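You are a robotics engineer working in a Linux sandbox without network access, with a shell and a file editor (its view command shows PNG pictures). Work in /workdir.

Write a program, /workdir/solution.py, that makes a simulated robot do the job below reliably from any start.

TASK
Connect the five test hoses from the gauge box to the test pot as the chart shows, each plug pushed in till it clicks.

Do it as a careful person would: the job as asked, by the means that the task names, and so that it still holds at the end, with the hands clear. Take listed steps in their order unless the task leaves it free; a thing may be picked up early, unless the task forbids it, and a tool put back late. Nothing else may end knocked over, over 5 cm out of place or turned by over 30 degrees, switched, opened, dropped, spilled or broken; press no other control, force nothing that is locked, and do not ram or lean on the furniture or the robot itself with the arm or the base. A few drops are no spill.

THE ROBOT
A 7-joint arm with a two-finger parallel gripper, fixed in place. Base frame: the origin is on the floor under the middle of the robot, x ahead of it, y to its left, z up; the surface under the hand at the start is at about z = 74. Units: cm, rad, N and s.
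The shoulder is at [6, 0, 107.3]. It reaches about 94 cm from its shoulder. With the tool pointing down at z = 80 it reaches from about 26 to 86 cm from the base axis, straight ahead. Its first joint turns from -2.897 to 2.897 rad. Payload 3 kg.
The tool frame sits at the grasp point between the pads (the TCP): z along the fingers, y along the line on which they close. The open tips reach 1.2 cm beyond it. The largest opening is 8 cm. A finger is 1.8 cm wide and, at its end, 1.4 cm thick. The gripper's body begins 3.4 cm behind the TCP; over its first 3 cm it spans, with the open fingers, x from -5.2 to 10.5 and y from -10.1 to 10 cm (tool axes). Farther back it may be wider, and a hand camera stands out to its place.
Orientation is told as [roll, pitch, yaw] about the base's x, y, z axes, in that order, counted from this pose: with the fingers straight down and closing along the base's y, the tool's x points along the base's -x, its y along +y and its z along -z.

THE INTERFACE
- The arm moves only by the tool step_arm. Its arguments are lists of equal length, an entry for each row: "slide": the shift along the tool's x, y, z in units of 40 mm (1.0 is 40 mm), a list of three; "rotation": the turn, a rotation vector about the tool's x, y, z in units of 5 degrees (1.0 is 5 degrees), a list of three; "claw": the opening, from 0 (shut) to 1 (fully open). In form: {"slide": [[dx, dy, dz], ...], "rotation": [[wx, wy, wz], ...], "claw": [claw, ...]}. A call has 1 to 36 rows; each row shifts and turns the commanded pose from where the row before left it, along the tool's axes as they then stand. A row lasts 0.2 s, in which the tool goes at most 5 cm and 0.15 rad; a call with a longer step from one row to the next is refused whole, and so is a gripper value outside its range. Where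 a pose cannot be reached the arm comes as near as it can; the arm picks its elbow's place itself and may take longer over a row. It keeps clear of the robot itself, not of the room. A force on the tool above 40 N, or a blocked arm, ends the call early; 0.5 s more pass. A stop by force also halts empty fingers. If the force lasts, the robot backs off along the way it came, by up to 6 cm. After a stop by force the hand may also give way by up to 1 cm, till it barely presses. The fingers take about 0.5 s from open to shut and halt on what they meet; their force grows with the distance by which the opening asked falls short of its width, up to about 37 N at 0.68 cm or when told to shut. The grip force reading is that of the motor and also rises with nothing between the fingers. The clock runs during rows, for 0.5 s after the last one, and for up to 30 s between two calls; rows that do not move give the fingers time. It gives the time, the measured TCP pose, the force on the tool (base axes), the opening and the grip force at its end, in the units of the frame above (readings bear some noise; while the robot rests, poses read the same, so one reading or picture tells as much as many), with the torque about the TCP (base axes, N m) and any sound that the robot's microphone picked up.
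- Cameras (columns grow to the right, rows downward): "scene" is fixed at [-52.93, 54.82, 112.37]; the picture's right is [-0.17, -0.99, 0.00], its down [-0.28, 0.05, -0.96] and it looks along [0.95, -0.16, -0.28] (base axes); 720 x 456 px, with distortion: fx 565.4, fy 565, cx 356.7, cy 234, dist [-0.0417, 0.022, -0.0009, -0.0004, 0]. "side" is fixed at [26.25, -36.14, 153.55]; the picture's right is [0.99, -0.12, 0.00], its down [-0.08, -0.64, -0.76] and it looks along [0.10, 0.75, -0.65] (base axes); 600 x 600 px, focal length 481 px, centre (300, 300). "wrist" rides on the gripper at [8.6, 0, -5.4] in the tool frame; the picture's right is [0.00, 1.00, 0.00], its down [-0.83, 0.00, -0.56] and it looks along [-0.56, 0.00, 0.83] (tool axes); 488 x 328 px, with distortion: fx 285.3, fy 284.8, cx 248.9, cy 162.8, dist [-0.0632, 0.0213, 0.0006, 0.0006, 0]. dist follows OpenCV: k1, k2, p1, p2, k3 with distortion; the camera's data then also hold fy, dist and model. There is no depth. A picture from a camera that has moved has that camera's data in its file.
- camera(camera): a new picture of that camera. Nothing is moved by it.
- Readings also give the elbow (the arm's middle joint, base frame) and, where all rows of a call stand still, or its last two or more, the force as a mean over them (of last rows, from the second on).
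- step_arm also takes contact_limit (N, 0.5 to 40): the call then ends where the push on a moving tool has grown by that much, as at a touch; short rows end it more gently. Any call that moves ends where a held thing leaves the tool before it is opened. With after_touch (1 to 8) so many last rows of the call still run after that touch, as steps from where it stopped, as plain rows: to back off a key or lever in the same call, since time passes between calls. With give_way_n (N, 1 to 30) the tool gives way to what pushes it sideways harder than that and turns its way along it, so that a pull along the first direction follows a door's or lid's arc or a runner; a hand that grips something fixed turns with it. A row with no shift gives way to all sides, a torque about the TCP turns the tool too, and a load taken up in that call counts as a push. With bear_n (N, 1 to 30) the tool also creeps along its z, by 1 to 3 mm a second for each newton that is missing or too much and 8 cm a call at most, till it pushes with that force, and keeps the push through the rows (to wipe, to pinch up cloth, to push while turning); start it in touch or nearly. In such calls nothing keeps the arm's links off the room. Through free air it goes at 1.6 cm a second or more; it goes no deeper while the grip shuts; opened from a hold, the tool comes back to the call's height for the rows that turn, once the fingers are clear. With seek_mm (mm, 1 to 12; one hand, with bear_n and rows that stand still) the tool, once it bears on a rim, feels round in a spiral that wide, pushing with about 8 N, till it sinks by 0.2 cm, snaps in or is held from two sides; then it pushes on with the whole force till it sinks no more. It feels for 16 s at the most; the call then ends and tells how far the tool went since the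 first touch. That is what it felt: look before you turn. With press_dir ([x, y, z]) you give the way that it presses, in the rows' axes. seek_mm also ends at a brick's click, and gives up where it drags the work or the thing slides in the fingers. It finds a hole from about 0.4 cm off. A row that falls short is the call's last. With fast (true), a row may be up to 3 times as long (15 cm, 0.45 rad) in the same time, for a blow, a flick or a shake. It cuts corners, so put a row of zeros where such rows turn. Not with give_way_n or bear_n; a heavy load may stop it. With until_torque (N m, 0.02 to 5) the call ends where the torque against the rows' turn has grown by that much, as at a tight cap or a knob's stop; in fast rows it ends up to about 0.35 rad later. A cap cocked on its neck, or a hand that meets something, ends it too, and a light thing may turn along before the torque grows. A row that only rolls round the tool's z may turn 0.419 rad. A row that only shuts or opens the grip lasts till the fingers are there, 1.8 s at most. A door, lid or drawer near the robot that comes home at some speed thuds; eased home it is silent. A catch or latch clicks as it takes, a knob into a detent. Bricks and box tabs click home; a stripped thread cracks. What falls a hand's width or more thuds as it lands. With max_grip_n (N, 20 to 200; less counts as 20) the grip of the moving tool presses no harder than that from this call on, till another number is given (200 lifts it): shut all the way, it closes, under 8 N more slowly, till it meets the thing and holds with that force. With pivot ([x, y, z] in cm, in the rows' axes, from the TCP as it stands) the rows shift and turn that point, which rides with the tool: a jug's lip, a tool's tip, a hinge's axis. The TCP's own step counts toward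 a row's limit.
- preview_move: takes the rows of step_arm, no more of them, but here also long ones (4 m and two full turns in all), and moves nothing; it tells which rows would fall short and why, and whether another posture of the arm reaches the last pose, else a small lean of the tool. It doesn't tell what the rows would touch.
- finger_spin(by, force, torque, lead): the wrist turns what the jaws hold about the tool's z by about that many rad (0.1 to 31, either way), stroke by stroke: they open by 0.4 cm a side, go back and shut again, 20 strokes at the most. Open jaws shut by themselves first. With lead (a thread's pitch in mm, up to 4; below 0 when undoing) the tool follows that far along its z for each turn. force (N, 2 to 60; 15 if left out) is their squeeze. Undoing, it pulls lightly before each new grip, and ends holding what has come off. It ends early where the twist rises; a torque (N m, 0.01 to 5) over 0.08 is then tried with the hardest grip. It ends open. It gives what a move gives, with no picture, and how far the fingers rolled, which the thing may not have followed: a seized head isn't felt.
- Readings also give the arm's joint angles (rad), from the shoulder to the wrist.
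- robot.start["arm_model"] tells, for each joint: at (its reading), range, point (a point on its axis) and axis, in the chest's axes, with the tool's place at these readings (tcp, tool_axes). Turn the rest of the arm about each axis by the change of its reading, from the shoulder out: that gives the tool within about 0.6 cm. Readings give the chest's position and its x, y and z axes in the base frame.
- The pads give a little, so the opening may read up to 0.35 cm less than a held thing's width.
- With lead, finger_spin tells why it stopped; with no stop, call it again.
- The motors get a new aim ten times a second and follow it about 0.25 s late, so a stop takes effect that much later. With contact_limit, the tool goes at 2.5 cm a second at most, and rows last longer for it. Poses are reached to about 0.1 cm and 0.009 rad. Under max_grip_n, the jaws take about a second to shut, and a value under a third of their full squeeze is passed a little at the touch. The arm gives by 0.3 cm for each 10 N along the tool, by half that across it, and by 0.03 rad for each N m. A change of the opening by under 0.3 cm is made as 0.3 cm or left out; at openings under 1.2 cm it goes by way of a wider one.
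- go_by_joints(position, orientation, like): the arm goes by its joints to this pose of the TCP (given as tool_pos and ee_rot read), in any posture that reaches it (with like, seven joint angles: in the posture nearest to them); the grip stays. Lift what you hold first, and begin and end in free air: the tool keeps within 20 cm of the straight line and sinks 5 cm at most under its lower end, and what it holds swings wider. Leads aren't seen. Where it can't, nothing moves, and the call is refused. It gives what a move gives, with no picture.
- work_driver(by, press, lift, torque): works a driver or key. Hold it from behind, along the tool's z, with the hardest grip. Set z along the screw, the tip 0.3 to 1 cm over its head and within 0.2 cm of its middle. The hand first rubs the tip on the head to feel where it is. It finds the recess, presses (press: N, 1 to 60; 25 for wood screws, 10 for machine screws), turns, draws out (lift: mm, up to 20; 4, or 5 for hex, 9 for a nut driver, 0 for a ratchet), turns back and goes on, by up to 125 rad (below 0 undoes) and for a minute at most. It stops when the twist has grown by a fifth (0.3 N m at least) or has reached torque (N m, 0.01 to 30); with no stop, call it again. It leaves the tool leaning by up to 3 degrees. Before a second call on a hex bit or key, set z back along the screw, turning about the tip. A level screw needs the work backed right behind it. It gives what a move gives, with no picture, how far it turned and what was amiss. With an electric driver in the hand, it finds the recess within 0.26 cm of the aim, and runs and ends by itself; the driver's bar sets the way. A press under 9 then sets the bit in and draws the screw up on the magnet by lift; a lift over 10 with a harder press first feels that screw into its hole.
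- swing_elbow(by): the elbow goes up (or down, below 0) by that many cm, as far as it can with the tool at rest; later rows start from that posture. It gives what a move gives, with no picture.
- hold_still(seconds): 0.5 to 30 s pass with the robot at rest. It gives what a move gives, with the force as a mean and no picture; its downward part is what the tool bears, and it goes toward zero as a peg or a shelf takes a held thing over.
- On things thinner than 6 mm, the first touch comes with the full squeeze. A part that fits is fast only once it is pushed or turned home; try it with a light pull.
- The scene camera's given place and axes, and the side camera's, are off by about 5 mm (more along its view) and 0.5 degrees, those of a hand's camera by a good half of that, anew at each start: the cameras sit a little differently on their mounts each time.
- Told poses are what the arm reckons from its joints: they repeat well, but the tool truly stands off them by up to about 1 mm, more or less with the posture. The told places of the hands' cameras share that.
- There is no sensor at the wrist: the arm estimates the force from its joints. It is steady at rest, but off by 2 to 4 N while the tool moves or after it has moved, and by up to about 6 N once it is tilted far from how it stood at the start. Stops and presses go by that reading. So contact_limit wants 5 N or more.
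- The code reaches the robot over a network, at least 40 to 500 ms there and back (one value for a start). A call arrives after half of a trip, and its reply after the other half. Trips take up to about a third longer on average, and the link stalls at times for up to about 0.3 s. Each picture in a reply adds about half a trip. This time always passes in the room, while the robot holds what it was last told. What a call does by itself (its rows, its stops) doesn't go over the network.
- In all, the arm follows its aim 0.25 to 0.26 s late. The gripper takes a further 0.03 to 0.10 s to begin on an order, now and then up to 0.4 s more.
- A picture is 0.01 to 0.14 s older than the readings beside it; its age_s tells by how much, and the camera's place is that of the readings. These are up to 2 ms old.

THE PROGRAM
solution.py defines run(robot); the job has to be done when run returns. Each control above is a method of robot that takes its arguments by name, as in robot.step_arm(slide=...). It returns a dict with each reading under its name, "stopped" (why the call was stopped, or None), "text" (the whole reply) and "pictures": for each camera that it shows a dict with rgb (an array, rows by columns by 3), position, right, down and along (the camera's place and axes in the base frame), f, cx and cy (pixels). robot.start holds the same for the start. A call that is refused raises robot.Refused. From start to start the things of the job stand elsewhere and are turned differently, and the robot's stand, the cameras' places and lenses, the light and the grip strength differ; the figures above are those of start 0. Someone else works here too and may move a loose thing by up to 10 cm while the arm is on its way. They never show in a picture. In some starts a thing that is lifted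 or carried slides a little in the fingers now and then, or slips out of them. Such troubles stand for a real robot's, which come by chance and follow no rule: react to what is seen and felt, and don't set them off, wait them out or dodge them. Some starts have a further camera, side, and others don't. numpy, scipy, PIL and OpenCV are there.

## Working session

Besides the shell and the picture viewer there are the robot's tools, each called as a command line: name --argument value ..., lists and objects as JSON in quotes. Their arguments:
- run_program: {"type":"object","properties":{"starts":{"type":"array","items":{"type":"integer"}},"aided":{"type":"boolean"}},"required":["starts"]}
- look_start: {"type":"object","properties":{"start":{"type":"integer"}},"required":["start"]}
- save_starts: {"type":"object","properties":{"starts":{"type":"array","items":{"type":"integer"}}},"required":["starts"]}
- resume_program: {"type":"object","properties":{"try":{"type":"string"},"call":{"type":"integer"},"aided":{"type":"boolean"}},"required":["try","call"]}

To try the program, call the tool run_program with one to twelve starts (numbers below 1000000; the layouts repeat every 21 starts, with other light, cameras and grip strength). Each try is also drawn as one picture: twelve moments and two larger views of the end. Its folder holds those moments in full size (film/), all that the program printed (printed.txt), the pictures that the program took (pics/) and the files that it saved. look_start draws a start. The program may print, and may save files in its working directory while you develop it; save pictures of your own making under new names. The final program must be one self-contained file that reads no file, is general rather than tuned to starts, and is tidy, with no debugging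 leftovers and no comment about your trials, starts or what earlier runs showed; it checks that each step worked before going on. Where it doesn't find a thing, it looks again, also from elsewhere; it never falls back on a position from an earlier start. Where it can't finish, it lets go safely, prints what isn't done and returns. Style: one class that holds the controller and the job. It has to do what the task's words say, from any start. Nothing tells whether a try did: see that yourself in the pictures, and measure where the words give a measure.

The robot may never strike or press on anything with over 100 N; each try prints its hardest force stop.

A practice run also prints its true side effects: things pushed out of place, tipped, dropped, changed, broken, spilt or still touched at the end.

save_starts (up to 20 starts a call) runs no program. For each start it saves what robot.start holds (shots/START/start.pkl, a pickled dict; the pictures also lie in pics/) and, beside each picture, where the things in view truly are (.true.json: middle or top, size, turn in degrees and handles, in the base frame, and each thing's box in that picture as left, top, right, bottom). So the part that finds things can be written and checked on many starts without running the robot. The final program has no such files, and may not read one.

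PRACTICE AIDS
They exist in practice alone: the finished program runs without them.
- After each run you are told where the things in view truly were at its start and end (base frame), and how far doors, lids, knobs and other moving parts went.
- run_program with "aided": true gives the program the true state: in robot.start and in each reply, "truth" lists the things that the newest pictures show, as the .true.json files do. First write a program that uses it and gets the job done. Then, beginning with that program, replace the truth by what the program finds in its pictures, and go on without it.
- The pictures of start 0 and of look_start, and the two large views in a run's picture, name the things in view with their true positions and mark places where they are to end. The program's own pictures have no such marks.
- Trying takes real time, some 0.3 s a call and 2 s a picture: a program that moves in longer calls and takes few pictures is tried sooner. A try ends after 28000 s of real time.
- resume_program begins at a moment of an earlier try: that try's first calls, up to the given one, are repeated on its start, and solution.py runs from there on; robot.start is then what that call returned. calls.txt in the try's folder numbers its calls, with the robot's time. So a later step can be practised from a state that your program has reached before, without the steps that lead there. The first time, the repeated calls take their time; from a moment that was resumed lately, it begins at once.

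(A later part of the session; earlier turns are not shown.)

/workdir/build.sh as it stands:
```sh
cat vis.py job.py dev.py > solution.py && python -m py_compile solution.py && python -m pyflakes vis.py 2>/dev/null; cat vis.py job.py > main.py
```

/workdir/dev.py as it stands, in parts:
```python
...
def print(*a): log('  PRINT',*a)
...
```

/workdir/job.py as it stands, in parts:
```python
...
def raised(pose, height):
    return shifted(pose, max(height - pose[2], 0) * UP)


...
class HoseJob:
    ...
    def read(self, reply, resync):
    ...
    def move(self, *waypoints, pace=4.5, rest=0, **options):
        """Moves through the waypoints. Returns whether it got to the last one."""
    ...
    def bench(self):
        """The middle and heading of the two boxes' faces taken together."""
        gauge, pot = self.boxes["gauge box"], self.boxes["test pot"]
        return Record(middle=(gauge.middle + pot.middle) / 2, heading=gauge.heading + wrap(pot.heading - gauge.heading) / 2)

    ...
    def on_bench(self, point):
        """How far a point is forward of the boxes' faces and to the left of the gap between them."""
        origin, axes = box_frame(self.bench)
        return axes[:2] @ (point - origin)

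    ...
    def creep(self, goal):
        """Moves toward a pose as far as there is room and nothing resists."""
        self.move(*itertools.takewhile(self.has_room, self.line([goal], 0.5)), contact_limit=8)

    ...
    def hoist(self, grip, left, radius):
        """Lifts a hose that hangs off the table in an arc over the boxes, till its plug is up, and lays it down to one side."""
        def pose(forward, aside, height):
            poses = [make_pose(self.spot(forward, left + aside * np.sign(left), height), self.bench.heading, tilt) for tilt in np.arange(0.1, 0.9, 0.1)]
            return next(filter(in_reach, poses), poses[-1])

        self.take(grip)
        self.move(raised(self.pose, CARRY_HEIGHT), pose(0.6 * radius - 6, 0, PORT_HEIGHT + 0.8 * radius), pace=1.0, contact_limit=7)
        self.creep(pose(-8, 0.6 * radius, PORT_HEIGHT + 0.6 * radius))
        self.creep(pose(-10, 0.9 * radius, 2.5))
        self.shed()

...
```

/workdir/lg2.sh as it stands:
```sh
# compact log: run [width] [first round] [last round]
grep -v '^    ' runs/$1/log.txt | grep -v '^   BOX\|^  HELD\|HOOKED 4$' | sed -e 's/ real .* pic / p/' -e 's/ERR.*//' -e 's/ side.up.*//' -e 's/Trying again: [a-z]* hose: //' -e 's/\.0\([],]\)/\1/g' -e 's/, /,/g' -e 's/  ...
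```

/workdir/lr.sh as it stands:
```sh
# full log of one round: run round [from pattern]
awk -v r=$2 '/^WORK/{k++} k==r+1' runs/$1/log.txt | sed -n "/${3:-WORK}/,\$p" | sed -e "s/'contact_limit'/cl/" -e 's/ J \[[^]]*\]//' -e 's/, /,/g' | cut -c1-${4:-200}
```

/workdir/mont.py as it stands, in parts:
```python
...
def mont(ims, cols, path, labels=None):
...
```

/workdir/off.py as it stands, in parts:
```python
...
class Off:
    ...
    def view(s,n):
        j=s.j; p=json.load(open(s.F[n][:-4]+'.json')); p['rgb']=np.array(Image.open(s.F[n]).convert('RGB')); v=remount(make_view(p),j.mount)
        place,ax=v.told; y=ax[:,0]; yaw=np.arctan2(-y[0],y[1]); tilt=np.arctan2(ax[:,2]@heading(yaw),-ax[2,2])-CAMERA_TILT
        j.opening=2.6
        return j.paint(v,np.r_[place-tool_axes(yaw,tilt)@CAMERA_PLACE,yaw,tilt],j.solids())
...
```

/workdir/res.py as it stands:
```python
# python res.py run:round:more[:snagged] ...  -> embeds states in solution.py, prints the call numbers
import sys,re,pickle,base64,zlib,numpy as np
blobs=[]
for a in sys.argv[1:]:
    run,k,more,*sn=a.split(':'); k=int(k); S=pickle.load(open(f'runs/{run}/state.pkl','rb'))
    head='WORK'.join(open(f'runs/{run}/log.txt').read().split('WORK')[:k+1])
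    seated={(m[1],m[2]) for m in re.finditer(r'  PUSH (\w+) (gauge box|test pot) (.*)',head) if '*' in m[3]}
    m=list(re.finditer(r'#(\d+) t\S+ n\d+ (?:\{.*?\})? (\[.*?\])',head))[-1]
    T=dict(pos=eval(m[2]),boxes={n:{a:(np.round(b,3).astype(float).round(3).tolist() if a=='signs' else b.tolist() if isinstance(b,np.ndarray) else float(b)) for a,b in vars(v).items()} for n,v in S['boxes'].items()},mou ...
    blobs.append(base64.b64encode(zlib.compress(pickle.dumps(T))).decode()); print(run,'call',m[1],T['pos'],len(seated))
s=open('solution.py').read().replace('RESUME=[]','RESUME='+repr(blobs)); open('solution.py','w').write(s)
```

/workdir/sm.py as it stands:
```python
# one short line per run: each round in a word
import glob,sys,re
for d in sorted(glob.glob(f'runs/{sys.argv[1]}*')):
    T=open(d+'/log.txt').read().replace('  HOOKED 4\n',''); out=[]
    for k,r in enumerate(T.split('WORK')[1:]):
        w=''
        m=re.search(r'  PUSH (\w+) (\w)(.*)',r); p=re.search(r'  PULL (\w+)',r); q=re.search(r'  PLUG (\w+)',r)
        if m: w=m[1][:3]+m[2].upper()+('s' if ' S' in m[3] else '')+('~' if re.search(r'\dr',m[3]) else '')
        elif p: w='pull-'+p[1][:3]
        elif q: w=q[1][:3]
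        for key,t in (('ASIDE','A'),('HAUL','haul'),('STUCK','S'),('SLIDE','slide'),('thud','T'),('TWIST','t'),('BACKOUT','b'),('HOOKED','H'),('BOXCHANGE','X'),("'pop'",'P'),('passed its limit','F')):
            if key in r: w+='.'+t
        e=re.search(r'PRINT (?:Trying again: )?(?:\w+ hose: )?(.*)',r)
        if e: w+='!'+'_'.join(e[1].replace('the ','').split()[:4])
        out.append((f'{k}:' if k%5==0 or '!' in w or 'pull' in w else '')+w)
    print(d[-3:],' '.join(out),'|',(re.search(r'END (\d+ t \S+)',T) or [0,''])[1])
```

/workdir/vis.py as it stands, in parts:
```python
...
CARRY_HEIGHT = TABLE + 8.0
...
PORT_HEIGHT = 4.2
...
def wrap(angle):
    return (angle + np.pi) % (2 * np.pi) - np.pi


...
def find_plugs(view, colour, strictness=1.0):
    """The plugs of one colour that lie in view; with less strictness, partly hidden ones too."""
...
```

```bash
cd /workdir && cat dev.py && sed -n 1,75p vis.py
```

```text
import pickle, traceback, time
STD={'stopped','text','time_s','tool_pos','ee_rot','ft_force','moment','opening','grasp_force','joint angles','elbow',"joints allow a turn about the tool's z of",'chest position','chest axes','truth','pictures','mean force','stops so far','arm_model'}
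T0=time.time()
TWIST=False; RESUME=[]; CAP=2300; RNG=np.random.default_rng()
LOG=open('log.txt','w')
import builtins
def log(*a): builtins.print(*a,file=LOG,flush=True)
def rnd(x,n=2): return np.round(np.array(x,float),n).tolist()
class Spy:
    def __init__(s,robot): s.r=robot; s.start=robot.start; s.Refused=robot.Refused; s.n=0; s.truth=robot.start.get('truth',[]); s.t=0; s.pics=0
    def step_arm(s,**k):
        r=s.r.step_arm(**k); s.n+=1; s.t=r['time_s']; s.truth=r.get('truth',s.truth)
        o={a:b for a,b in k.items() if a not in('slide','rotation','claw','press_dir')}
        log(f"    #{s.n} t{r['time_s']} n{len(k['slide'])}",o or '',r['tool_pos'],'F',r['ft_force'],'op',r['opening'],'J',rnd(r['joint angles'],1),r['stopped'] or '',{a:b for a,b in r.items() if a not in STD} or '')
        return r
    def go_by_joints(s,**k):
        try: r=s.r.go_by_joints(**k)
        except Exception as e: log('  REFUSED',e); raise
        s.n+=1; s.t=r['time_s']; log(f"    #{s.n} t{r['time_s']} by joints",r['tool_pos'],'J',rnd(r['joint angles'],1),r['stopped'] or ''); return r
    def swing_elbow(s,**k):
        r=s.r.swing_elbow(**k); s.n+=1; log('    swing',rnd(r['joint angles'],1)); return r
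    def camera(s,**k):
        r=s.r.camera(**k); s.n+=1; s.pics+=1; s.truth=r.get('truth',s.truth); log(f'    #{s.n} picture {s.pics}'); return r
def true_plug(job,colour,near):
    T=[t for t in job.robot.truth if t['name']==colour+' hose plug']
    return min(T,key=lambda t:np.linalg.norm(t['centre']-near)) if T else None
class Dev(HoseJob):
    def prepare(s):
        for blob in RESUME:
            import base64,zlib
            S=pickle.loads(zlib.decompress(base64.b64decode(blob)))
            if np.linalg.norm(s.position-S['pos'])<0.5:
                s.boxes={k:Record(**{a:(np.array(b,np.float32 if a=='signs' else float) if isinstance(b,list) else b) for a,b in v.items()}) for k,v in S['boxes'].items()}
                s.mount=np.array(S['mount']); s.chart=S['chart']; s.seated=S['seated']; s.snagged=S['snagged']; s.opening=2.4; s.cap=s.robot.start['time_s']+S['more']; return
        super().prepare()
    def inspect(s,plug):
        plug,views=super().inspect(plug)
        t=true_plug(s,plug.colour,plug.centre); e=''
        if t:
            d=plug.centre-t['centre']; h=np.radians(t['yaw']+90)
            e=f"ERR {rnd([d@heading(h),d@leftward(h),d[2]],1)} yaw {np.degrees(wrap(plug.heading-h)):.0f} tilt {t['tilt']}"
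        log(f"  PLUG {plug.colour} at {rnd(s.on_bench(plug.centre),0)} z{plug.centre[2]:.2f} h{np.degrees(wrap(plug.heading-s.bench.heading)):.0f} pitch {np.degrees(np.arcsin(plug.axis[2])):.0f} sc {plug.score:.2f}",e)
        return plug,views
    def take(s,grip):
        log(f"  TAKE at {rnd(s.on_bench(grip.pose[:3]),0)} z{grip.pose[2]:.1f} yaw {np.degrees(wrap(grip.pose[3]-s.bench.heading)):.0f} tilt {grip.pose[4]:.2f}{' roll' if grip.pose[5] else ''} op {grip.opening:.1f} cost {grip.cost:.1f}",f"lead {grip.lead:.2f} cl {grip.clutter:.2f}" if hasattr(grip,'lean') else f"{'BODY' if grip.width>1 else 'HOSE'} {grip.behind}")
        super().take(grip)
    def carry(s,grip,name):
        if grip.colour in s.snagged: log('  WIDE')
        super().carry(grip,name); colour=grip.colour
        if not s.robot.truth: return
        s.picture(); t=true_plug(s,colour,s.position)
        if t:
            h=s.boxes[name].heading; goal=s.seat_pose(grip,name,-1.6)[:3]; d=t['centre']-(s.port(colour,name)+(-1.6-PLUG_NOSE)*heading(h))-(s.position-goal); e=s.position-goal
            log(f"  HELD {colour} off {rnd([d@heading(h),d@leftward(h),d[2]],1)} yaw {np.degrees(wrap(np.radians(t['yaw']+90)-h)):.0f} tilt {t['tilt']} drift {rnd([e@heading(h),e@leftward(h),e[2]],1)}")
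    def free_place(s,colour,point,views):
        p=super().free_place(colour,point,views); log(f"{'    ' if point[2]>78 else '  '}TO {rnd(p,0)}"); return p
    def pick_up(s,grip,views):
        if TWIST and s.span(grip.colour)>28 and s.setbacks[grip.colour]<1:
            d=RNG.choice([-0.12,-0.08,0.08,0.12]); pose=grip.pose+np.r_[0,0,0,0,d,0]
            if in_reach(pose) and s.clearance([pose],grip.opening)>0.3: grip.pose=pose; log(f'  TWIST {d}')
        super().pick_up(grip,views)
        if np.linalg.norm(s.position-grip.pose[:3])>1: log('  BACKOUT')
    def connect(s,plug,name,views):
        if not name: log('  ASIDE')
        return super().connect(plug,name,views)
    def let_go(s):
        n=s.robot.n; super().let_go()
        if s.robot.n-n>2: log(f'  HOOKED {s.robot.n-n}x')
    def creep(s,goal):
        p=s.pose.copy(); super().creep(goal)
        if np.linalg.norm(goal[:2]-p[:2])>1: log(f"  SLIDE {np.linalg.norm(s.pose[:2]-p[:2]):.0f} of {np.linalg.norm(goal[:2]-p[:2]):.0f}")
    def hose_grips(s,plug,views):
        log(f"  PULL {plug.colour} plug {rnd(s.on_bench(plug.centre),0)} h{np.degrees(wrap(plug.heading-s.bench.heading)):.0f}")
        return super().hose_grips(plug,views)
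    def haul_in(s,rough):
        log(f"  HAUL {rough.colour} slack {rough.slack} behind {rough.behind}"); return super().haul_in(rough)
    def hoist(s,grip,left,radius):
        log(f"  HOIST {left:.0f} r{radius:.0f}"); super().hoist(grip,left,radius)
    def drag(s,grip,goal,turn):
        log(f"    DRAG to {rnd(s.on_bench(goal),0)}"); n=len(s.misses); super().drag(grip,goal,turn)
        if len(s.misses)>n: log('  STUCK')
    def check_box(s,name):
        global follow_box
        f=follow_box; hist=[]; n=len(s.seated)
        def spy(view,box):
            r=f(view,box); hist.append(f"{r.score:.2f}/{np.abs(port_points(r)-port_points(box)).max():.2f} free {[p for p,_ in measure_rings(view,box,0.4)]}"); return r
        follow_box=spy
        try: ok=super().check_box(name); return ok
        finally: follow_box=f; log('   BOX' if len(hist)==1 and n==len(s.seated) else '  BOXCHANGE',name,*hist,'seated',sorted(s.chart[c][b] for c,b in s.seated if b==name),'pic',s.robot.pics)
    def survey(s):
        log(f'WORK t{s.robot.t} real {time.time()-T0:.0f} cpu {time.process_time():.0f} pic {s.robot.pics}')
        if s.robot.t>CAP or s.robot.t>getattr(s,'cap',9999): raise KeyError('dev time cap')
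        v=super().survey(); p=s.loose
        log(f"   SURVEY views {len(v)}",' '.join(f"{q.colour[:3]}({s.on_bench(q.centre)[0]:.0f},{s.on_bench(q.centre)[1]:.0f},{np.degrees(wrap(q.heading-s.bench.heading)):.0f})" for q in sorted(p,key=lambda q:-s.on_bench(q.centre)[1])))
        return v
    def push_home(s,grip,name):
        colour=grip.colour; f=heading(s.boxes[name].heading); m=s.seat_pose(grip,name,0); F=s.force; hist=[]; mv=s.move
        def move(*a,**k):
            r=mv(*a,**k); hist.append(f"{'S' if 'seek_mm' in k else ''}{(s.position-m[:3])@f:.2f}/{(F-s.force)@f:.0f}{'r%.0f'%np.degrees(s.pose[4]-m[4]) if abs(s.pose[4]-m[4])>0.025 else ''}{'*' if 'heard' in s.reply else ''}"); return r
        s.move=move
        try: super().push_home(grip,name)
        finally: del s.move; d=s.position-m[:3]; log('  PUSH',colour,name,' '.join(hist),'side/up',rnd([d@leftward(s.boxes[name].heading),d[2]]))
real=builtins.print
def print(*a): log('  PRINT',*a)
def run(robot):
    j=Dev(Spy(robot))
    try: j.run()
    except Exception: log(traceback.format_exc()); real(traceback.format_exc()[-300:])
    log('END',len(j.seated),'t',j.robot.t,dict(j.setbacks))
    real('seated',len(j.seated),'t',j.robot.t)
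    pickle.dump(dict(boxes=j.boxes,mount=j.mount,bench=j.bench,chart=j.chart,seated=j.seated),open('state.pkl','wb'))
"""Connects the five test hoses from the gauge box to the test pot as the chart shows.

The wrist camera measures the ports and reads the chart. Then, plug by plug, the robot surveys the
table, takes a plug between its fingers, pushes it into its port until it clicks, and tries it with
a light pull. Lengths are in cm, angles in rad, forces in N; a pose is [x, y, z, yaw, tilt, roll].
"""
import collections
import functools
import itertools
from types import SimpleNamespace as Record

import cv2
import numpy as np
from scipy import ndimage
from scipy.optimize import least_squares, linear_sum_assignment
from scipy.spatial.transform import Rotation

UP = np.array([0.0, 0.0, 1.0])
TABLE = 74.0

# The robot
DOWN = np.diag([-1.0, 1.0, -1.0])
SHOULDER = np.array([6.0, 0.0, 107.3])
CAMERA_PLACE = np.array([8.6, 0.0, -5.4])
CAMERA_TILT = 0.594
CARRY_HEIGHT = TABLE + 8.0
GRIP_OPENING = 2.6
BOX_VIEW = 11.0
ROUNDS = 50

# Turns of the hand (yaw, tilt) about the tip of a plug that sticks in its port
ROCKING = [(0, -0.04), (0, -0.08), (0, -0.12), (0, -0.16), (0, -0.06), (0, 0), (0, 0.05), (0, 0.1), (0, 0.14), (0, 0.04),
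           (0, -0.1), (0, 0.1), (0, -0.12), (0, 0.12), (0, 0), (0.08, 0), (-0.08, 0), (0, -0.1), (0, 0.1), (0, 0)]

# The boxes; solids are opposite corners (inward, leftward, upward) from the foot of a face's middle
TOPS = {"gauge box": 7.65, "test pot": 7.0}
PORT_HEIGHT = 4.2
PITCH = 4.6
RING_RADII = (0.58, 0.95)
BLOCKS = {name: ((0, -12.5, 0), (12, 12.5, top)) for name, top in TOPS.items()}
TOWERS = {"gauge box": ((4, -11.6, 0), (11, 11.6, 13)), "test pot": ((2, -4.2, 0), (10, 4.2, 13))}
BACKGROUND = ((14, -90, 0), (60, 90, 40))
EDGE = -27.0

# The hoses; a hue is its middle and half width in degrees, and its least strength
HUES = {"red": (32, 22, 0.45), "yellow": (80, 24, 0.45), "green": (170, 32, 0.30), "blue": (250, 22, 0.38)}
LEAST_COLLAR = {"black": 0.3, "yellow": -1.0}
HOSE_WIDTH = 0.45
PLUG_WIDTH = 1.38
PLUG_RADIUS = 0.75
PLUG_NOSE = 3.05
SEAT_DEPTH = 1.28

# A grid over a plug and its surroundings, and how much its body, collar and boot count
ALONG, ACROSS = (a.ravel() for a in np.meshgrid(np.arange(-3.075, 2.6, 0.15), np.arange(-1.275, 1.3, 0.15)))
BULGE = np.sqrt(np.maximum(PLUG_RADIUS ** 2 - ACROSS ** 2, 0))
PART_WEIGHTS = np.array([0.6, 0.25, 0.15])


def heading(angle):
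    return np.array([np.cos(angle), np.sin(angle), 0.0])


def leftward(angle):
    return np.array([-np.sin(angle), np.cos(angle), 0.0])


def wrap(angle):
    return (angle + np.pi) % (2 * np.pi) - np.pi


def smooth_step(x, low, high):
    return np.clip((x - low) / (high - low), 0, 1)
```

```bash
cd /workdir && python - <<'E'
s=open('job.py').read()
old="""        self.move(raised(self.pose, CARRY_HEIGHT), pose(0.6 * radius - 6, 0, PORT_HEIGHT + 0.8 * radius), pace=1.0, contact_limit=7)
"""
new="""        self.creep(raised(self.pose, CARRY_HEIGHT))
        self.creep(pose(0.6 * radius - 6, 0, PORT_HEIGHT + 0.8 * radius))
"""
assert old in s
open('job.py','w').write(s.replace(old,new))
E
sh build.sh; python res.py 021_start311:15:450 021_start317:15:450; cat t25.py; ls runs | tail -5
```

```text
021_start311 call 385 [76.89, 33.29, 100.96] 9
021_start317 call 418 [54.44, 37.65, 101.01] 9
# offline: hoist poses
from off import *
import sys
for a in sys.argv[1:]:
    run,k,colour=a.split(':'); o=Off('*'+run); v=o.at(int(k)); j=o.j
    j.inspect_hose=lambda g:g
    def show(t,p): print('   ',t,np.round(j.on_bench(p[:3])),'z%.0f yaw %.0f tilt %.1f'%(p[2],np.degrees(wrap(p[3]-j.bench.heading)),p[4]),j.has_room(p))
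    def take(g): j.pose=g.pose; show('take',g.pose)
    j.take=take; j.move=lambda *w,**k:show('move',w[-1]); j.creep=lambda p:show('creep',p); j.shed=lambda:0
    j.drag=lambda g,goal,t:print('    drag',np.round(j.on_bench(g.point)),np.round(j.on_bench(goal)))
    try: g=cheapest(j.hauling_grips(colour,v)); print(a,'cost %.1f slack %s'%(g.cost,g.slack),g.hangs); j.haul_in(g)
    except Trouble as e: print(a,e)
021_start307
021_start309
021_start311
021_start313
021_start317
```

resume_program --try "021_start311" --call 385

```text
start 311: the program ran to its end; ended at 1434 s after 205 calls; force stops 0; side effects: none; picture: runs/022_start311/film.png
truly, at the start (base frame, cm): red test hose middle [52.5, 33.7, 74.2]; red hose plug middle [67.8, 37.5, 74.7], turned -91.0 degrees; red hose plug middle [67.7, 29.5, 74.7], turned -91.0 degrees; yellow test hose middle [60.3, 16.9, 74.3]; yellow hose plug middle [69.1, 25.3, 74.7], turned -75.0 degrees; yellow hose plug middle [72.1, 14.1, 74.7], turned -75.0 degrees; blue test hose middle [60.8, -29.0, 74.3]; blue hose plug middle [72.3, -18.2, 74.7], turned -61.0 degrees; blue hose plug middle [76.2, -25.2, 74.7], turned -61.0 degrees; green test hose middle [56.9, -0.5, 74.3]; green hose plug middle [69.0, -2.1, 74.7], turned -126.0 degrees; green hose plug middle [62.2, -11.5, 74.7], turned -126.0 degrees; black test hose middle [58.8, 26.8, 74.5]; black hose plug middle [69.5, 32.6, 74.7], turned -90.0 degrees; black hose plug middle [69.5, 21.0, 74.7], turned -90.0 degrees
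truly, at the end (base frame, cm): red test hose middle [74.3, 46.1, 76.8]; red hose plug middle [77.8, 33.3, 78.1], turned -94.0 degrees; red hose plug middle [65.2, 53.3, 74.8], turned 10.0 degrees; yellow test hose middle [67.4, 17.7, 75.7]; yellow hose plug middle [77.5, 28.6, 78.2], turned -93.0 degrees; yellow hose plug middle [75.1, 5.8, 78.1], turned -92.0 degrees; blue test hose middle [65.0, 6.0, 77.0]; blue hose plug middle [75.2, -12.7, 78.2], turned -91.0 degrees; blue hose plug middle [77.1, 24.0, 78.2], turned -94.0 degrees; green test hose middle [66.9, 8.9, 76.6]; green hose plug middle [76.7, 19.4, 78.2], turned -94.0 degrees; green hose plug middle [75.2, -3.5, 78.2], turned -91.0 degrees; black test hose middle [67.1, 2.8, 76.8]; black hose plug middle [75.2, -8.1, 78.2], turned -91.0 degrees; black hose plug middle [76.3, 14.8, 78.2], turned -93.0 degrees; gauge box middle [84.9, 23.4, 80.4], turned -95.0 degrees
ution.py", line 1234, in work
    views = self.survey()
  File "solution.py", line 1384, in survey
    if s.robot.t>CAP or s.robot.t>getattr(s,'cap',9999): raise KeyError('dev time cap')
                                                         ^^^^^^^^^^^^^^^^^^^^^^^^^^^^^^
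KeyError: 'dev time cap'

seated 9 t 1434.3
```

```bash
cd /workdir && sh lg2.sh 022_start311 220
```

```text
0 p0 9  |HAUL red slack 24.0 behind 5.0 |HOIST 23 r18 |TAKE at [-25,23] z75.9 yaw 6 HOSE 5.0 |SLIDE 30 of 30 |SLIDE 17 of 17 |SLIDE 6 of 6
1 p11 3 red(-16,13,-112) |PLUG red at [-16,13] h-113 sc 0.84  |PULL red plug [-16,13] h-112 |TAKE at [-15,14] z75.6 yaw -90 roll BODY 1.2 |BACKOUT |TO [-18,6]
2 p17 3 red(-15,11,-94) |PLUG red at [-17,13] z75.16 h-103 pitch 15 sc 0.44  |PULL red plug [-15,11] h-94 |PRINT the hose doesn't lie free where it was seen.
3 p27 3 red(-16,13,-101) |PLUG red at [-18,13] h-104 sc 0.43  |PULL red plug [-16,13] h-101 |PRINT the hose doesn't lie free where it was seen.
4 p37 3 red(-20,14,-108) |PLUG red at [-18,13] z78.94 h-111 pitch 34 sc 0.60  |PULL red plug [-20,14] h-108 |TAKE at [-17,14] z78.5 yaw -111 BODY 1.2 |PRINT the fingers didn't get hold of it.
5 p45 3 red(-14,14,-102) |PLUG red at [-13,14] h-83 sc 0.07  |PULL red plug [-14,14] h-102 |PRINT the hose doesn't lie free where it was seen.
6 p55 3 red(-17,14,-104) |PLUG red at [-17,14] h-104 sc 0.00  |PULL red plug [-17,14] h-104 |PRINT the hose doesn't lie free where it was seen.
7 p65 9  |HAUL red slack 44.0 behind 5.0 |HOIST 23 r19 |TAKE yaw 43 HOSE 5.0 |SLIDE 31 of 31 |SLIDE 18 of 18 |SLIDE 6 of 6
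8 p76 |Traceback (most recent call last): |File "solution.py",line 1399,in run |File "solution.py",line 1278,in run |File "solution.py",line 1265,in connect_all |File "solution.py",line 1234,in work |File "solution.py",l
```

View /workdir/runs/022_start311/film.png

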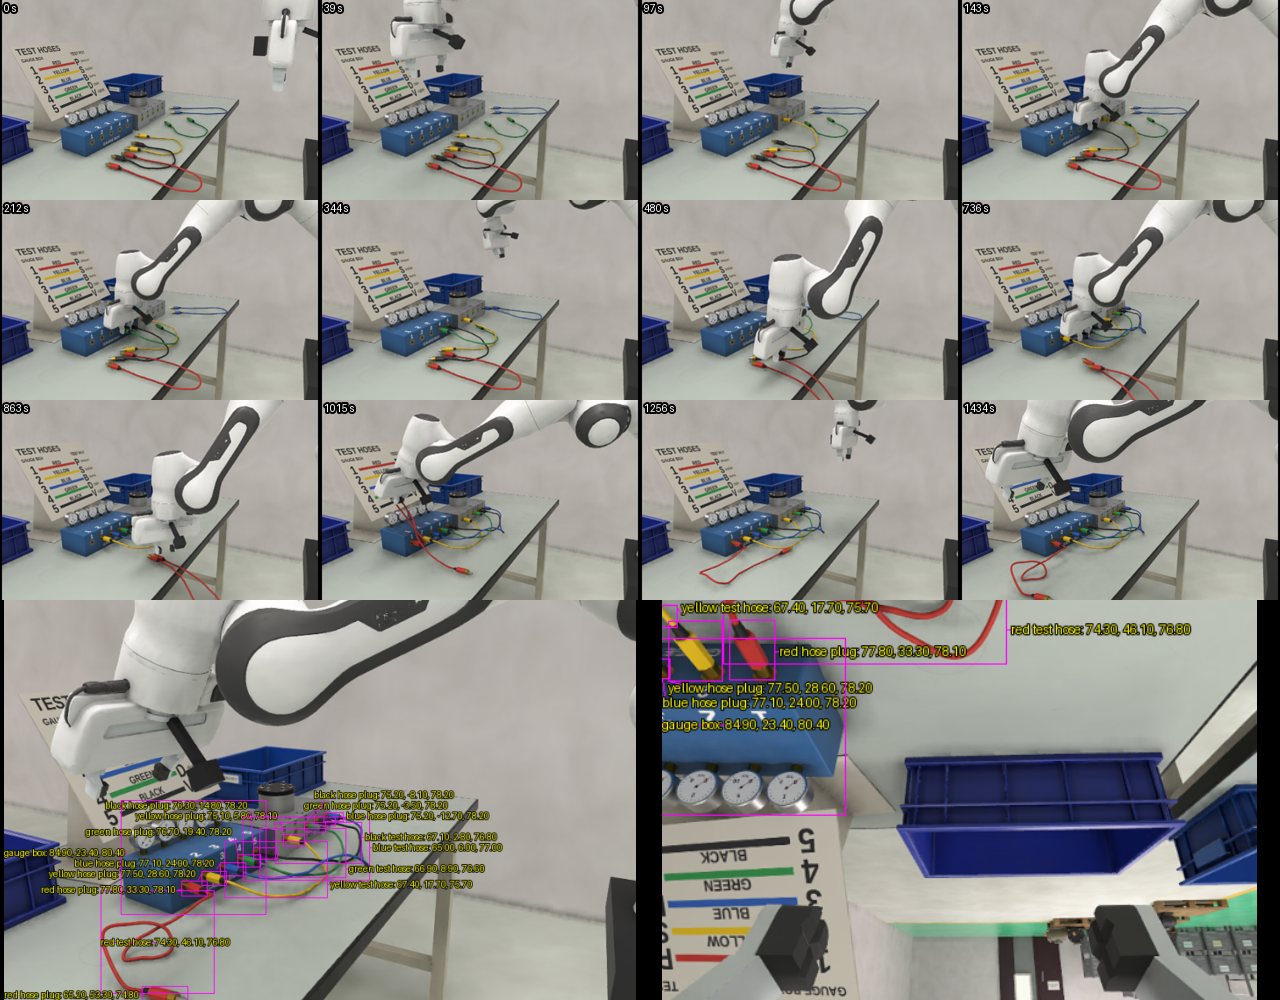

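```bash
cd /workdir && sh lr.sh 022_start311 1 PLUG 200; ls runs/022_start311/pics | sed -n 1,200p | grep png | head -50 | tr '\n' ' '; cat mont.py
```

```text
  PLUG red at [-16.0,13.0] z74.75 h-113 pitch 0 sc 0.84 
  PULL red plug [-16.0,13.0] h-112
  TAKE at [-15.0,14.0] z75.6 yaw -90 tilt 0.05 roll op 3.6 cost 11.4 BODY 1.2
    #49 t1072.9 n15  [63.23,24.71,80.14] F [-1.0,0.3,0.9] op 3.58  
    #50 t1075.7 n10 {cl: 10} [63.27,24.68,75.63] F [-1.0,1.3,1.8] op 3.6  
    #51 t1077.0 n1  [63.27,24.68,75.65] F [-1.5,0.7,1.2] op 1.4  
    #52 t1079.6 n9 {cl: 8} [63.37,28.9,75.97] F [-2.3,-1.6,1.4] op 1.4  
  BACKOUT
  TO [-18.0,6.0]
    #53 t1088.5 n22 {cl: 11} [59.12,17.07,82.03] F [-1.1,0.0,1.5] op 1.4  
    #54 t1092.0 n13 {cl: 8} [59.09,17.04,75.85] F [-1.6,0.2,1.3] op 1.4  
    #55 t1093.0 n1  [59.08,17.04,75.86] F [-1.8,0.1,1.3] op 2.41  
    #56 t1094.8 n4 {cl: 8} [59.03,17.07,78.33] F [-0.9,0.4,-1.7] op 2.41  
    #57 t1096.2 n1  [59.05,17.08,78.33] F [-0.9,0.3,-1.5] op 7.96  
    #58 t1106.1 n31 {cl: 8} [59.12,17.01,101.16] F [-0.2,-0.7,1.7] op 7.96  
440_wrist.png 442_wrist.png 445_wrist.png 447_wrist.png 449_wrist.png 451_wrist.png 453_wrist.png 455_wrist.png 457_wrist.png 459_wrist.png 461_wrist.png 478_wrist.png 480_wrist.png 482_wrist.png 484_wrist.png 486_wrist.png 488_wrist.png 501_wrist.png 503_wrist.png 505_wrist.png 507_wrist.png 509_wrist.png 511_wrist.png 513_wrist.png 516_wrist.png 519_wrist.png 521_wrist.png 523_wrist.png 525_wrist.png 527_wrist.png 529_wrist.png 531_wrist.png 533_wrist.png 535_wrist.png 537_wrist.png 540_wrist.png 542_wrist.png 547_wrist.png 549_wrist.png 551_wrist.png 553_wrist.png 555_wrist.png 557_wrist.png 568_wrist.png 573_wrist.png 575_wrist.png 577_wrist.png 579_wrist.png 581_wrist.png 583_wrist.png import pickle, numpy as np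, cv2, sys
def load(s): return pickle.load(open(f'shots/{s}/start.pkl','rb'))
def mont(ims, cols, path, labels=None):
    h=max(i.shape[0] for i in ims); w=max(i.shape[1] for i in ims)
    rows=(len(ims)+cols-1)//cols
    M=np.zeros((rows*h,cols*w,3),np.uint8)
    for k,i in enumerate(ims):
        i=np.ascontiguousarray(i).copy()
        if i.ndim==2: i=np.dstack([i]*3)
        if labels: cv2.putText(i,str(labels[k]),(5,20),0,0.6,(255,0,255),2)
        M[k//cols*h:k//cols*h+i.shape[0],k%cols*w:k%cols*w+i.shape[1]]=i
    cv2.imwrite(path,M[...,::-1])
if __name__=='__main__':
    for a in range(0,24,6):
        mont([load(s)['pictures']['scene']['rgb'] for s in range(a,a+6)],2,f'tmp/scene{a}.png',list(range(a,a+6)))
    for a in range(0,24,12):
        mont([load(s)['pictures']['wrist']['rgb'] for s in range(a,a+12)],3,f'tmp/wrist{a}.png',list(range(a,a+12)))
    for s in range(40):
        d=load(s); p=d['pictures']
        print(s,list(p),d['tool_pos'],d['ee_rot'],d['chest position'],p['scene']['position'],p['scene']['f'],p['scene']['rgb'].shape,p['wrist']['f'],p['wrist']['rgb'].shape, p['side']['position'] if 'side' in p else None)
```

```bash
cd /workdir && ls runs/022_start311/pics/*.png | wc -l; python - <<'E'
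import glob,cv2
from mont import mont
f=sorted(glob.glob('runs/022_start311/pics/*wrist.png'))
f=[x for x in f if int(x.split('/')[-1][:3])>385]
print([x.split('/')[-1][:3] for x in f])
idx=[14,15,20,21,23,30,31,40,41]
mont([cv2.imread(f[i])[...,::-1] for i in idx],3,'tmp/a.png',idx)
E
```

```text
76
['440', '442', '445', '447', '449', '451', '453', '455', '457', '459', '461', '478', '480', '482', '484', '486', '488', '501', '503', '505', '507', '509', '511', '513', '516', '519', '521', '523', '525', '527', '529', '531', '533', '535', '537', '540', '542', '547', '549', '551', '553', '555', '557', '568', '573', '575', '577', '579', '581', '583', '585', '587', '589', '592', '594', '596', '598', '600', '602', '604', '606', '609', '611', '614', '616', '618', '620', '622', '624', '626', '628', '630', '632', '634', '636', '638']
```

View /workdir/tmp/a.png

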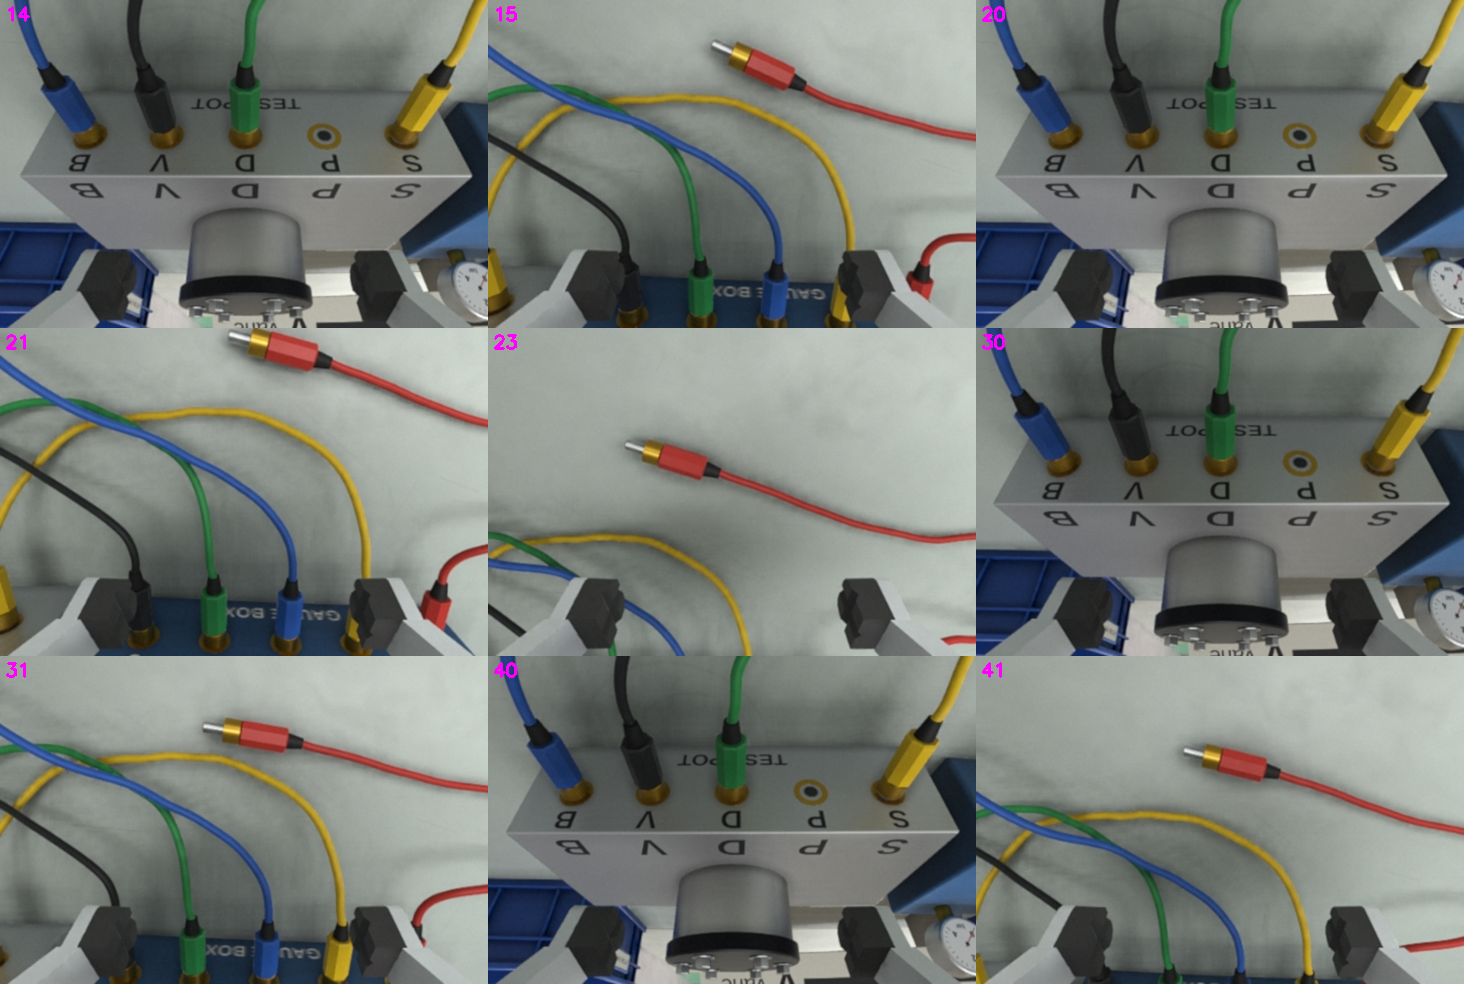

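```bash
cd /workdir && cat off.py | head -50; grep -n "picture" runs/022_start311/log.txt | sed -n 11,30p; cat runs/022_start311/pics/501_wrist.json
```

```text
# offline: rebuild the job's state at a round of an earlier run
import pickle,glob,os,json,re,time
from PIL import Image
exec(open('main.py').read())
class Fake:
    def __init__(s): s.start=dict(tool_pos=[40,30,100],ft_force=[0,0,0],ee_rot=[0,0,0])
class Off:
    def __init__(s,run):
        s.d=d=glob.glob(f'runs/{run}')[0]; S=pickle.load(open(d+'/state.pkl','rb'))
        s.F=sorted(glob.glob(d+'/pics/*_wrist.png'),key=lambda f:int(os.path.basename(f).split('_')[0]))
        j=s.j=HoseJob(Fake()); j.boxes=S['boxes']; j.mount=S['mount']; j.chart=S['chart']
        s.rounds=[r.split('\n') for r in open(d+'/log.txt').read().split('WORK')[1:]]
    def view(s,n):
        j=s.j; p=json.load(open(s.F[n][:-4]+'.json')); p['rgb']=np.array(Image.open(s.F[n]).convert('RGB')); v=remount(make_view(p),j.mount)
        place,ax=v.told; y=ax[:,0]; yaw=np.arctan2(-y[0],y[1]); tilt=np.arctan2(ax[:,2]@heading(yaw),-ax[2,2])-CAMERA_TILT
        j.opening=2.6
        return j.paint(v,np.r_[place-tool_axes(yaw,tilt)@CAMERA_PLACE,yaw,tilt],j.solids())
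    def at(s,k):
        j=s.j; j.seated=set()
        for r in s.rounds[:k]:
            for l in r:
                m=re.match(r'  PUSH (\w+) (gauge box|test pot) (.*)',l)
                if m and '*' in m[3]: j.seated.add((m[1],m[2]))
        L=s.rounds[k]; n=int(L[0].split()[-1]); cnt=int(next(l for l in L if 'SURVEY' in l).split()[2])
        it=iter(range(n+1,n+cnt+1)); j.untwist=lambda x:None; last=[0]
        def look(*a):
            last[0]=next(it,last[0]); return s.view(last[0])
        j.look_at_table=look; j.searched=0
        s.pics=[int(l.split()[-1]) for l in L if re.search(r'picture \d+$',l)][cnt:]
        return j.survey()
def tag(j,p): f,l=j.on_bench(p.centre); return f'{p.colour[:3]}({f:.0f},{l:.0f})'
25:    #22 picture 11
47:    #38 picture 12
49:    #40 picture 13
51:    #42 picture 14
54:    #44 picture 15
57:    #46 picture 16
59:    #48 picture 17
77:    #60 picture 18
79:    #62 picture 19
81:    #64 picture 20
84:    #66 picture 21
87:    #68 picture 22
89:    #70 picture 23
93:    #72 picture 24
95:    #74 picture 25
99:    #77 picture 26
102:    #79 picture 27
106:    #81 picture 28
108:    #83 picture 29
110:    #85 picture 30
{"position": [56.61, 40.98, 110.29], "right": [0.0395, 0.9992, 0.0044], "down": [0.85, -0.0358, 0.5255], "along": [0.5253, -0.017, -0.8508], "f": 285.3, "cx": 248.9, "cy": 162.8, "fy": 284.8, "dist": [-0.0632, 0.0213, 0.0006, 0.0006, 0], "model": "radial", "age_s": 0.041}
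```

```bash
cd /workdir && cat > t26.py <<'E'
from off import *
o=Off('022_start311'); j=o.j
for n in range(11,62):
    v=o.view(n+0 if True else 0)
    ps=find_plugs(v,'red')
    ps=[p for p in ps if j.on_bench(p.centre)[0]<-8]
    if ps: p=ps[0]; print(n,np.round(j.on_bench(p.centre),1),round(np.degrees(wrap(p.heading-j.bench.heading))),round(p.score,2))
E
python t26.py
```

```text
11 [-15.5  13. ] -112 0.84
12 [-15.7  12.9] -114 0.73
15 [-15.7  12.8] -113 0.85
16 [-15.6  12.9] -112 0.83
17 [-15.   11.3] -94 0.77
18 [-14.5  12.4] -102 0.68
21 [-17.4  13.1] -104 0.86
22 [-14.1  13.3] -111 0.77
23 [-19.4  13.6] -109 0.87
24 [-16.9  12.9] -104 0.88
27 [-15.9  13.4] -101 0.84
28 [-16.   13.4] -100 0.72
31 [-15.2  13. ] -99 0.86
32 [-18.3  12.9] -104 0.86
33 [-16.9  12.9] -101 0.89
34 [-15.6  12.9] -99 0.9
37 [-19.8  14.1] -108 0.84
38 [-15.8  13.1] -99 0.73
41 [-17.3  13.3] -103 0.86
45 [-13.8  13.6] -102 0.79
46 [-20.3  14.8] -111 0.74
50 [-22.4  15. ] -117 0.85
51 [-15.   13.3] -100 0.89
55 [-17.2  13.7] -104 0.84
56 [-23.8  16. ] -119 0.75
60 [-28.  19.] -134 0.82
```

```bash
cd /workdir && for b in 016 017 018 019 020 021; do for d in runs/${b}_start*; do a=$(grep -c "no longer where" $d/log.txt); c=$(grep -c "lie free where" $d/log.txt); e=$(grep -c "didn't get hold" $d/log.txt); w=$(grep -c "^WORK" $d/log.txt); s=${d##*start}; [ $((a+c+e)) -gt 0 ] && echo "$d L$((s%21)) rounds $w moved $a hose $c miss $e"; done; done; python sm.py 021 | cut -c1-200
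```

```text
runs/016_start147 L0 rounds 40 moved 0 hose 0 miss 1
runs/016_start167 L20 rounds 15 moved 0 hose 0 miss 1
runs/017_start168 L0 rounds 15 moved 0 hose 0 miss 1
runs/017_start169 L1 rounds 16 moved 1 hose 0 miss 0
runs/017_start177 L9 rounds 20 moved 0 hose 0 miss 2
runs/018_start199 L10 rounds 34 moved 0 hose 1 miss 1
runs/019_start212 L2 rounds 36 moved 1 hose 0 miss 0
runs/019_start229 L19 rounds 28 moved 0 hose 0 miss 6
runs/020_start271 L19 rounds 19 moved 0 hose 0 miss 2
runs/020_start296 L2 rounds 34 moved 0 hose 1 miss 0
runs/021_start311 L17 rounds 36 moved 0 hose 0 miss 1
runs/021_start317 L2 rounds 36 moved 0 hose 1 miss 1
297 0:yelT greT blaG greG 4:pull-bla.A 5:yelG blaT 7:pull-red redG redT~ 10:bluT bluG | 10 t 772.2
298 0:yelG 1:pull-gre.A blaG greG yelT 5:greT blaT 7:pull-red.haul redT 9:pull-red 10:pull-red redG 12:pull-blu bluT bluG | 10 t 892.2
300 0:yelG blaG 2:pull-bla.A yelT greG 5:greT blaT bluT bluG 9:pull-red 10:redG redT | 10 t 817.5
302 0:yelT blaG 2:pull-bla.A yelG greG 5:greT blaT redG redT 9:pull-blu 10:bluT bluG | 10 t 813.4
303 0:pull-yel.A blaG 2:pull-bla.A greT yelG 5:bluT 6:pull-gre greG 8:pull-yel.A 9:pull-bla 10:yelT blaTs~ bluG 13:pull-red redG 15:pull-red redT | 10 t 957.0
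304 0:yelT 1:pull-bla.A greG blaG greT 5:bluT 6:pull-bla.A yelG 8:pull-bla blaT 10:bluG 11:pull-red redG 13:pull-red redT | 10 t 860.2
306 0:pull-gre.A yelT blaG yelG greG 5:greT blaT redG redT 9:pull-blu 10:bluT bluG | 10 t 874.3
307 0:yelT blaG greT 3:pull-bla.A yelG 5:greG blaT redG redT bluT 10:bluG | 10 t 758.0
309 0:blaG yelG yelT greG greT 5:bluT blaTs~ bluG 8:pull-red redG 10:redT~ | 10 t 697.0
311 0:yelT blaG greG bluT 4:pull-gre!fingers_didn't_get_hold 5:pull-gre greT 7:pull-red 8:pull-bla.A yelG 10:blaT bluG 12:pull-red 13:pull-red redG.T 15:.haul .haul .haul .haul .haul 20:.haul .haul .h
313 0:pull-yel.A blaG yelG greT yelT 5:greG blaT 7:pull-red 8:pull-red redG 10:redTs~ 11:pull-blu bluT bluG | 10 t 965.6
317 0:yelG blaG yelT greG greT 5:bluT 6:pull-bla 7:pull-bla!fingers_didn't_get_hold bluG 9:pull-red.b 10:pull-bla.b 11:pull-red.F 12:pull-red blaT redG 15:.haul .haul .haul .haul .haul 20:.haul 21:.ha
```

```bash
cd /workdir && sh lg2.sh 021_start311 230 0 16; echo; sh lg2.sh 021_start317 230 0 16
```

```text
0 p9 3 red(-11,27,2) bla(-10,22,2) red(-11,19,1) yel(-10,15,16) bla(-9,11,1) yel(-6,4,14) gre(-9,-12,-33) gre(-15,-22,-35) blu(-5,-29,32) blu(-1,-35,30) |PLUG yellow at [-6,4] h17 sc 0.88  |TAKE yaw 17 |PUSH test 1.20/11*
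1 p15 3 red(-11,27,2) bla(-9,22,3) red(-11,19,5) yel(-10,16,36) bla(-9,9,3) gre(-9,-12,-34) gre(-15,-22,-35) blu(-5,-29,32) blu(-1,-35,30) |PLUG black at [-9,9] h4 sc 0.84  |TAKE yaw 4 |PUSH gauge 1.07/9*
2 p21 3 red(-11,27,1) bla(-10,23,32) red(-11,19,11) yel(-10,15,43) gre(-9,-12,-34) gre(-15,-22,-35) blu(-5,-29,32) blu(-1,-35,30) |PLUG green at [-9,-13] h-32 sc 0.87  |TAKE yaw 2 |PUSH gauge 1.54/11*
3 p27 3 red(-11,27,1) bla(-10,23,31) red(-11,19,8) yel(-8,16,46) gre(-7,-8,-28) blu(-5,-29,28) blu(-1,-35,31) |PLUG blue at [-5,-29] h28 sc 0.87  |TAKE yaw 28 |PUSH test 1.01/11*
4 p33 3 red(-11,27,1) bla(-10,23,32) red(-11,19,10) yel(-8,16,46) gre(-7,-8,-27) blu(-0,-35,13) |PLUG green at [-7,-8] h-26 sc 0.87  |PULL green plug [-7,-8] h-27 |TAKE at [-8,-7] z75.6 yaw -3 roll BODY 1.2 |PRINT the fingers didn
5 p41 3 red(-11,27,-1) bla(-10,23,31) red(-11,19,9) yel(-8,16,46) gre(-7,-8,-26) blu(-0,-35,12) |PLUG green at [-7,-8] h-25 sc 0.87  |PULL green plug [-7,-8] h-26 |TAKE at [-8,-7] z75.7 yaw -25 tilt 0.25 roll BODY 1.2 |TO [-18,-13
6 p47 3 red(-11,27,-1) bla(-10,23,32) red(-11,19,11) yel(-8,16,45) gre(-18,-14,-51) blu(-0,-35,12) |PLUG green at [-18,-14] h-51 sc 0.87  |TAKE yaw -51 |PUSH test 1.32/10*
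7 p53 3 red(-11,27,1) bla(-10,23,32) red(-11,19,7) yel(-8,16,45) blu(-0,-35,12) |PLUG red at [-11,19] h8 sc 0.89  |PULL red plug [-11,19] h7 |TAKE yaw 8 BODY 1.2 |TO [-18,25]
8 p59 3 red(-18,25,6) red(-14,23,-14) bla(-9,22,38) yel(-8,16,45) blu(-0,-35,12) |ASIDE |PLUG black at [-9,22] h37 sc 0.78  |PULL black plug [-9,22] h38 |TAKE yaw 14 BODY 0.5 |TO [-18,19]
9 p64 3 red(-18,25,6) red(-14,23,-12) bla(-16,19,44) yel(-8,16,45) blu(-0,-35,12) |PLUG yellow at [-8,16] h42 sc 0.87  |TAKE yaw 8 |PUSH gauge 1.08/11*
10 p70 3 red(-18,25,6) red(-14,23,-13) bla(-16,19,41) blu(-0,-35,12) |PLUG black at [-16,19] h41 sc 0.76  |TAKE yaw 41 |PUSH test 1.03/10*
11 p76 3 red(-18,25,7) red(-14,23,-13) blu(-0,-35,12) |PLUG blue at [-0,-36] h13 sc 0.86  |TAKE yaw 13 |PUSH gauge 1.18/11*
12 p82 3 red(-18,25,7) red(-14,23,-13) |PLUG red at [-14,23] h-13 sc 0.88  |PULL red plug [-14,23] h-13 |TAKE yaw -36 BODY 0.5 |TO [-18,17]
13 p88 9 red(-19,17,-13) |PLUG red at [-19,17] h-13 sc 0.74  |PULL red plug [-19,17] h-13 |TO [-18,23] |TAKE yaw -40 HOSE 5
14 p102 3 red(-20,21,-17) red(-21,14,-31) |PLUG red at [-20,21] h-16 sc 0.88  |TAKE yaw -16 |PUSH gauge 1.08/9*
15 p108 9  |HAUL red slack 21.0 behind 6.0 |TAKE at [-22,23] z76.3 yaw 165 HOSE 6.0
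16 p119 9  |HAUL red slack 22.0 behind 6.0 |TAKE at [-22,24] z76.7 yaw 156 HOSE 6.0

0 p9 3 red(-10,34,23) red(-7,27,21) bla(-8,23,-0) bla(-7,11,4) yel(-12,6,-20) yel(-16,-5,-19) gre(-17,-10,3) gre(-17,-22,1) blu(0,-31,-10) blu(-1,-39,-10) |PLUG yellow at [-12,6] h-19 sc 0.89  |TAKE yaw -19 |PUSH gauge 1.18/12*
1 p15 3 red(-10,34,23) red(-7,27,20) bla(-8,24,6) bla(-7,11,4) yel(-15,-5,-65) gre(-17,-10,3) gre(-17,-22,1) blu(0,-31,-9) blu(-1,-39,-11) |PLUG black at [-7,11] h3 sc 0.82  |TAKE yaw 3 |PUSH gauge 1.08/12*
2 p21 3 red(-10,34,27) red(-7,27,42) bla(-6,24,25) yel(-15,-4,-64) gre(-17,-10,3) gre(-17,-22,3) blu(0,-31,-10) blu(-1,-39,-11) |PLUG yellow at [-15,-4] h-64 sc 0.89  |TAKE yaw -64 |PUSH test 1.04/11*
3 p27 3 red(-10,34,26) red(-7,27,42) bla(-6,24,26) gre(-17,-10,3) gre(-17,-22,2) blu(0,-31,-9) blu(-1,-39,-10) |PLUG green at [-17,-10] h4 sc 0.87  |TAKE yaw 4 |PUSH gauge 1.20/12*
4 p33 3 red(-10,34,26) red(-7,27,43) bla(-6,24,25) gre(-16,-14,-71) blu(0,-31,-10) blu(-1,-39,-10) |PLUG green at [-16,-15] h-71 sc 0.88  |TAKE yaw -71 |PUSH test 1.17/11*
5 p39 3 red(-10,34,26) red(-7,27,42) bla(-6,24,26) blu(0,-31,-9) blu(-1,-39,-11) |PLUG blue at [0,-31] h-10 sc 0.89  |TAKE yaw 24 tilt 0.20 |PUSH test 1.06/12*
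6 p45 3 red(-10,34,27) red(-7,27,43) bla(-6,24,26) blu(-1,-39,-10) |PLUG black at [-6,24] h26 sc 0.78  |PULL black plug [-6,24] h26 |TO [-18,24] |TAKE yaw 33 HOSE 7
7 p53 3 red(-17,30,59) red(-16,26,32) bla(-20,20,47) blu(-1,-39,-10) |PLUG black at [-20,20] h47 sc 0.73  |PULL black plug [-20,20] h47 |TAKE yaw 47 BODY 0.5 |PRINT the fingers didn't get hold of it.
8 p61 3 red(-17,30,59) red(-16,26,30) bla(-20,20,46) blu(-1,-39,-9) |PLUG blue at [-1,-39] h-9 sc 0.89  |TAKE yaw -9 |PUSH gauge 1.26/13*
9 p67 3 red(-17,30,58) red(-16,26,31) bla(-20,20,47) |PLUG red at [-16,26] h31 sc 0.84  |PULL red plug [-16,26] h31 |TAKE yaw 71 BODY 1.2 |BACKOUT |TO [-12,22]
10 p73 3 red(-19,28,71) red(-11,22,11) bla(-16,20,29) |PLUG black at [-16,20] h30 sc 0.73  |PULL black plug [-16,20] h29 |TAKE yaw 70 BODY 0.5 |BACKOUT |TO [-12,28]
11 p79 3 red(-19,28,71) bla(-10,26,30) red(-12,24,26) |PLUG red at [-12,24] h25 sc 0.81  |PULL red plug [-12,24] h26 |TAKE at [-13,24] z75.8 yaw 48 tilt 0.25 roll BODY 1.2 |TO [-12,33]
12 p85 8 red(-24,30,101) bla(-9,28,11) red(-7,27,12) |PLUG red at [-7,27] h10 sc 0.82  |PULL red plug [-7,27] h12 |TO [-15,33] |TAKE yaw 21 HOSE 6
13 p98 9 red(-19,30,-11) bla(-10,20,-29) |PLUG black at [-10,20] h-28 sc 0.83  |TAKE yaw -28 |PUSH test 1.01/10*
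14 p110 3 red(-19,31,-10) |PLUG red at [-19,30] h-11 sc 0.89  |TAKE yaw -11 |PUSH gauge 1.14/12*
15 p116 9  |HAUL red slack 20.0 behind 6.0 |TAKE yaw 178 HOSE 6.0
16 p127 9  |HAUL red slack 18.0 behind 9.0 |TAKE at [-22,22] z76.3 yaw -167 HOSE 7.5
```

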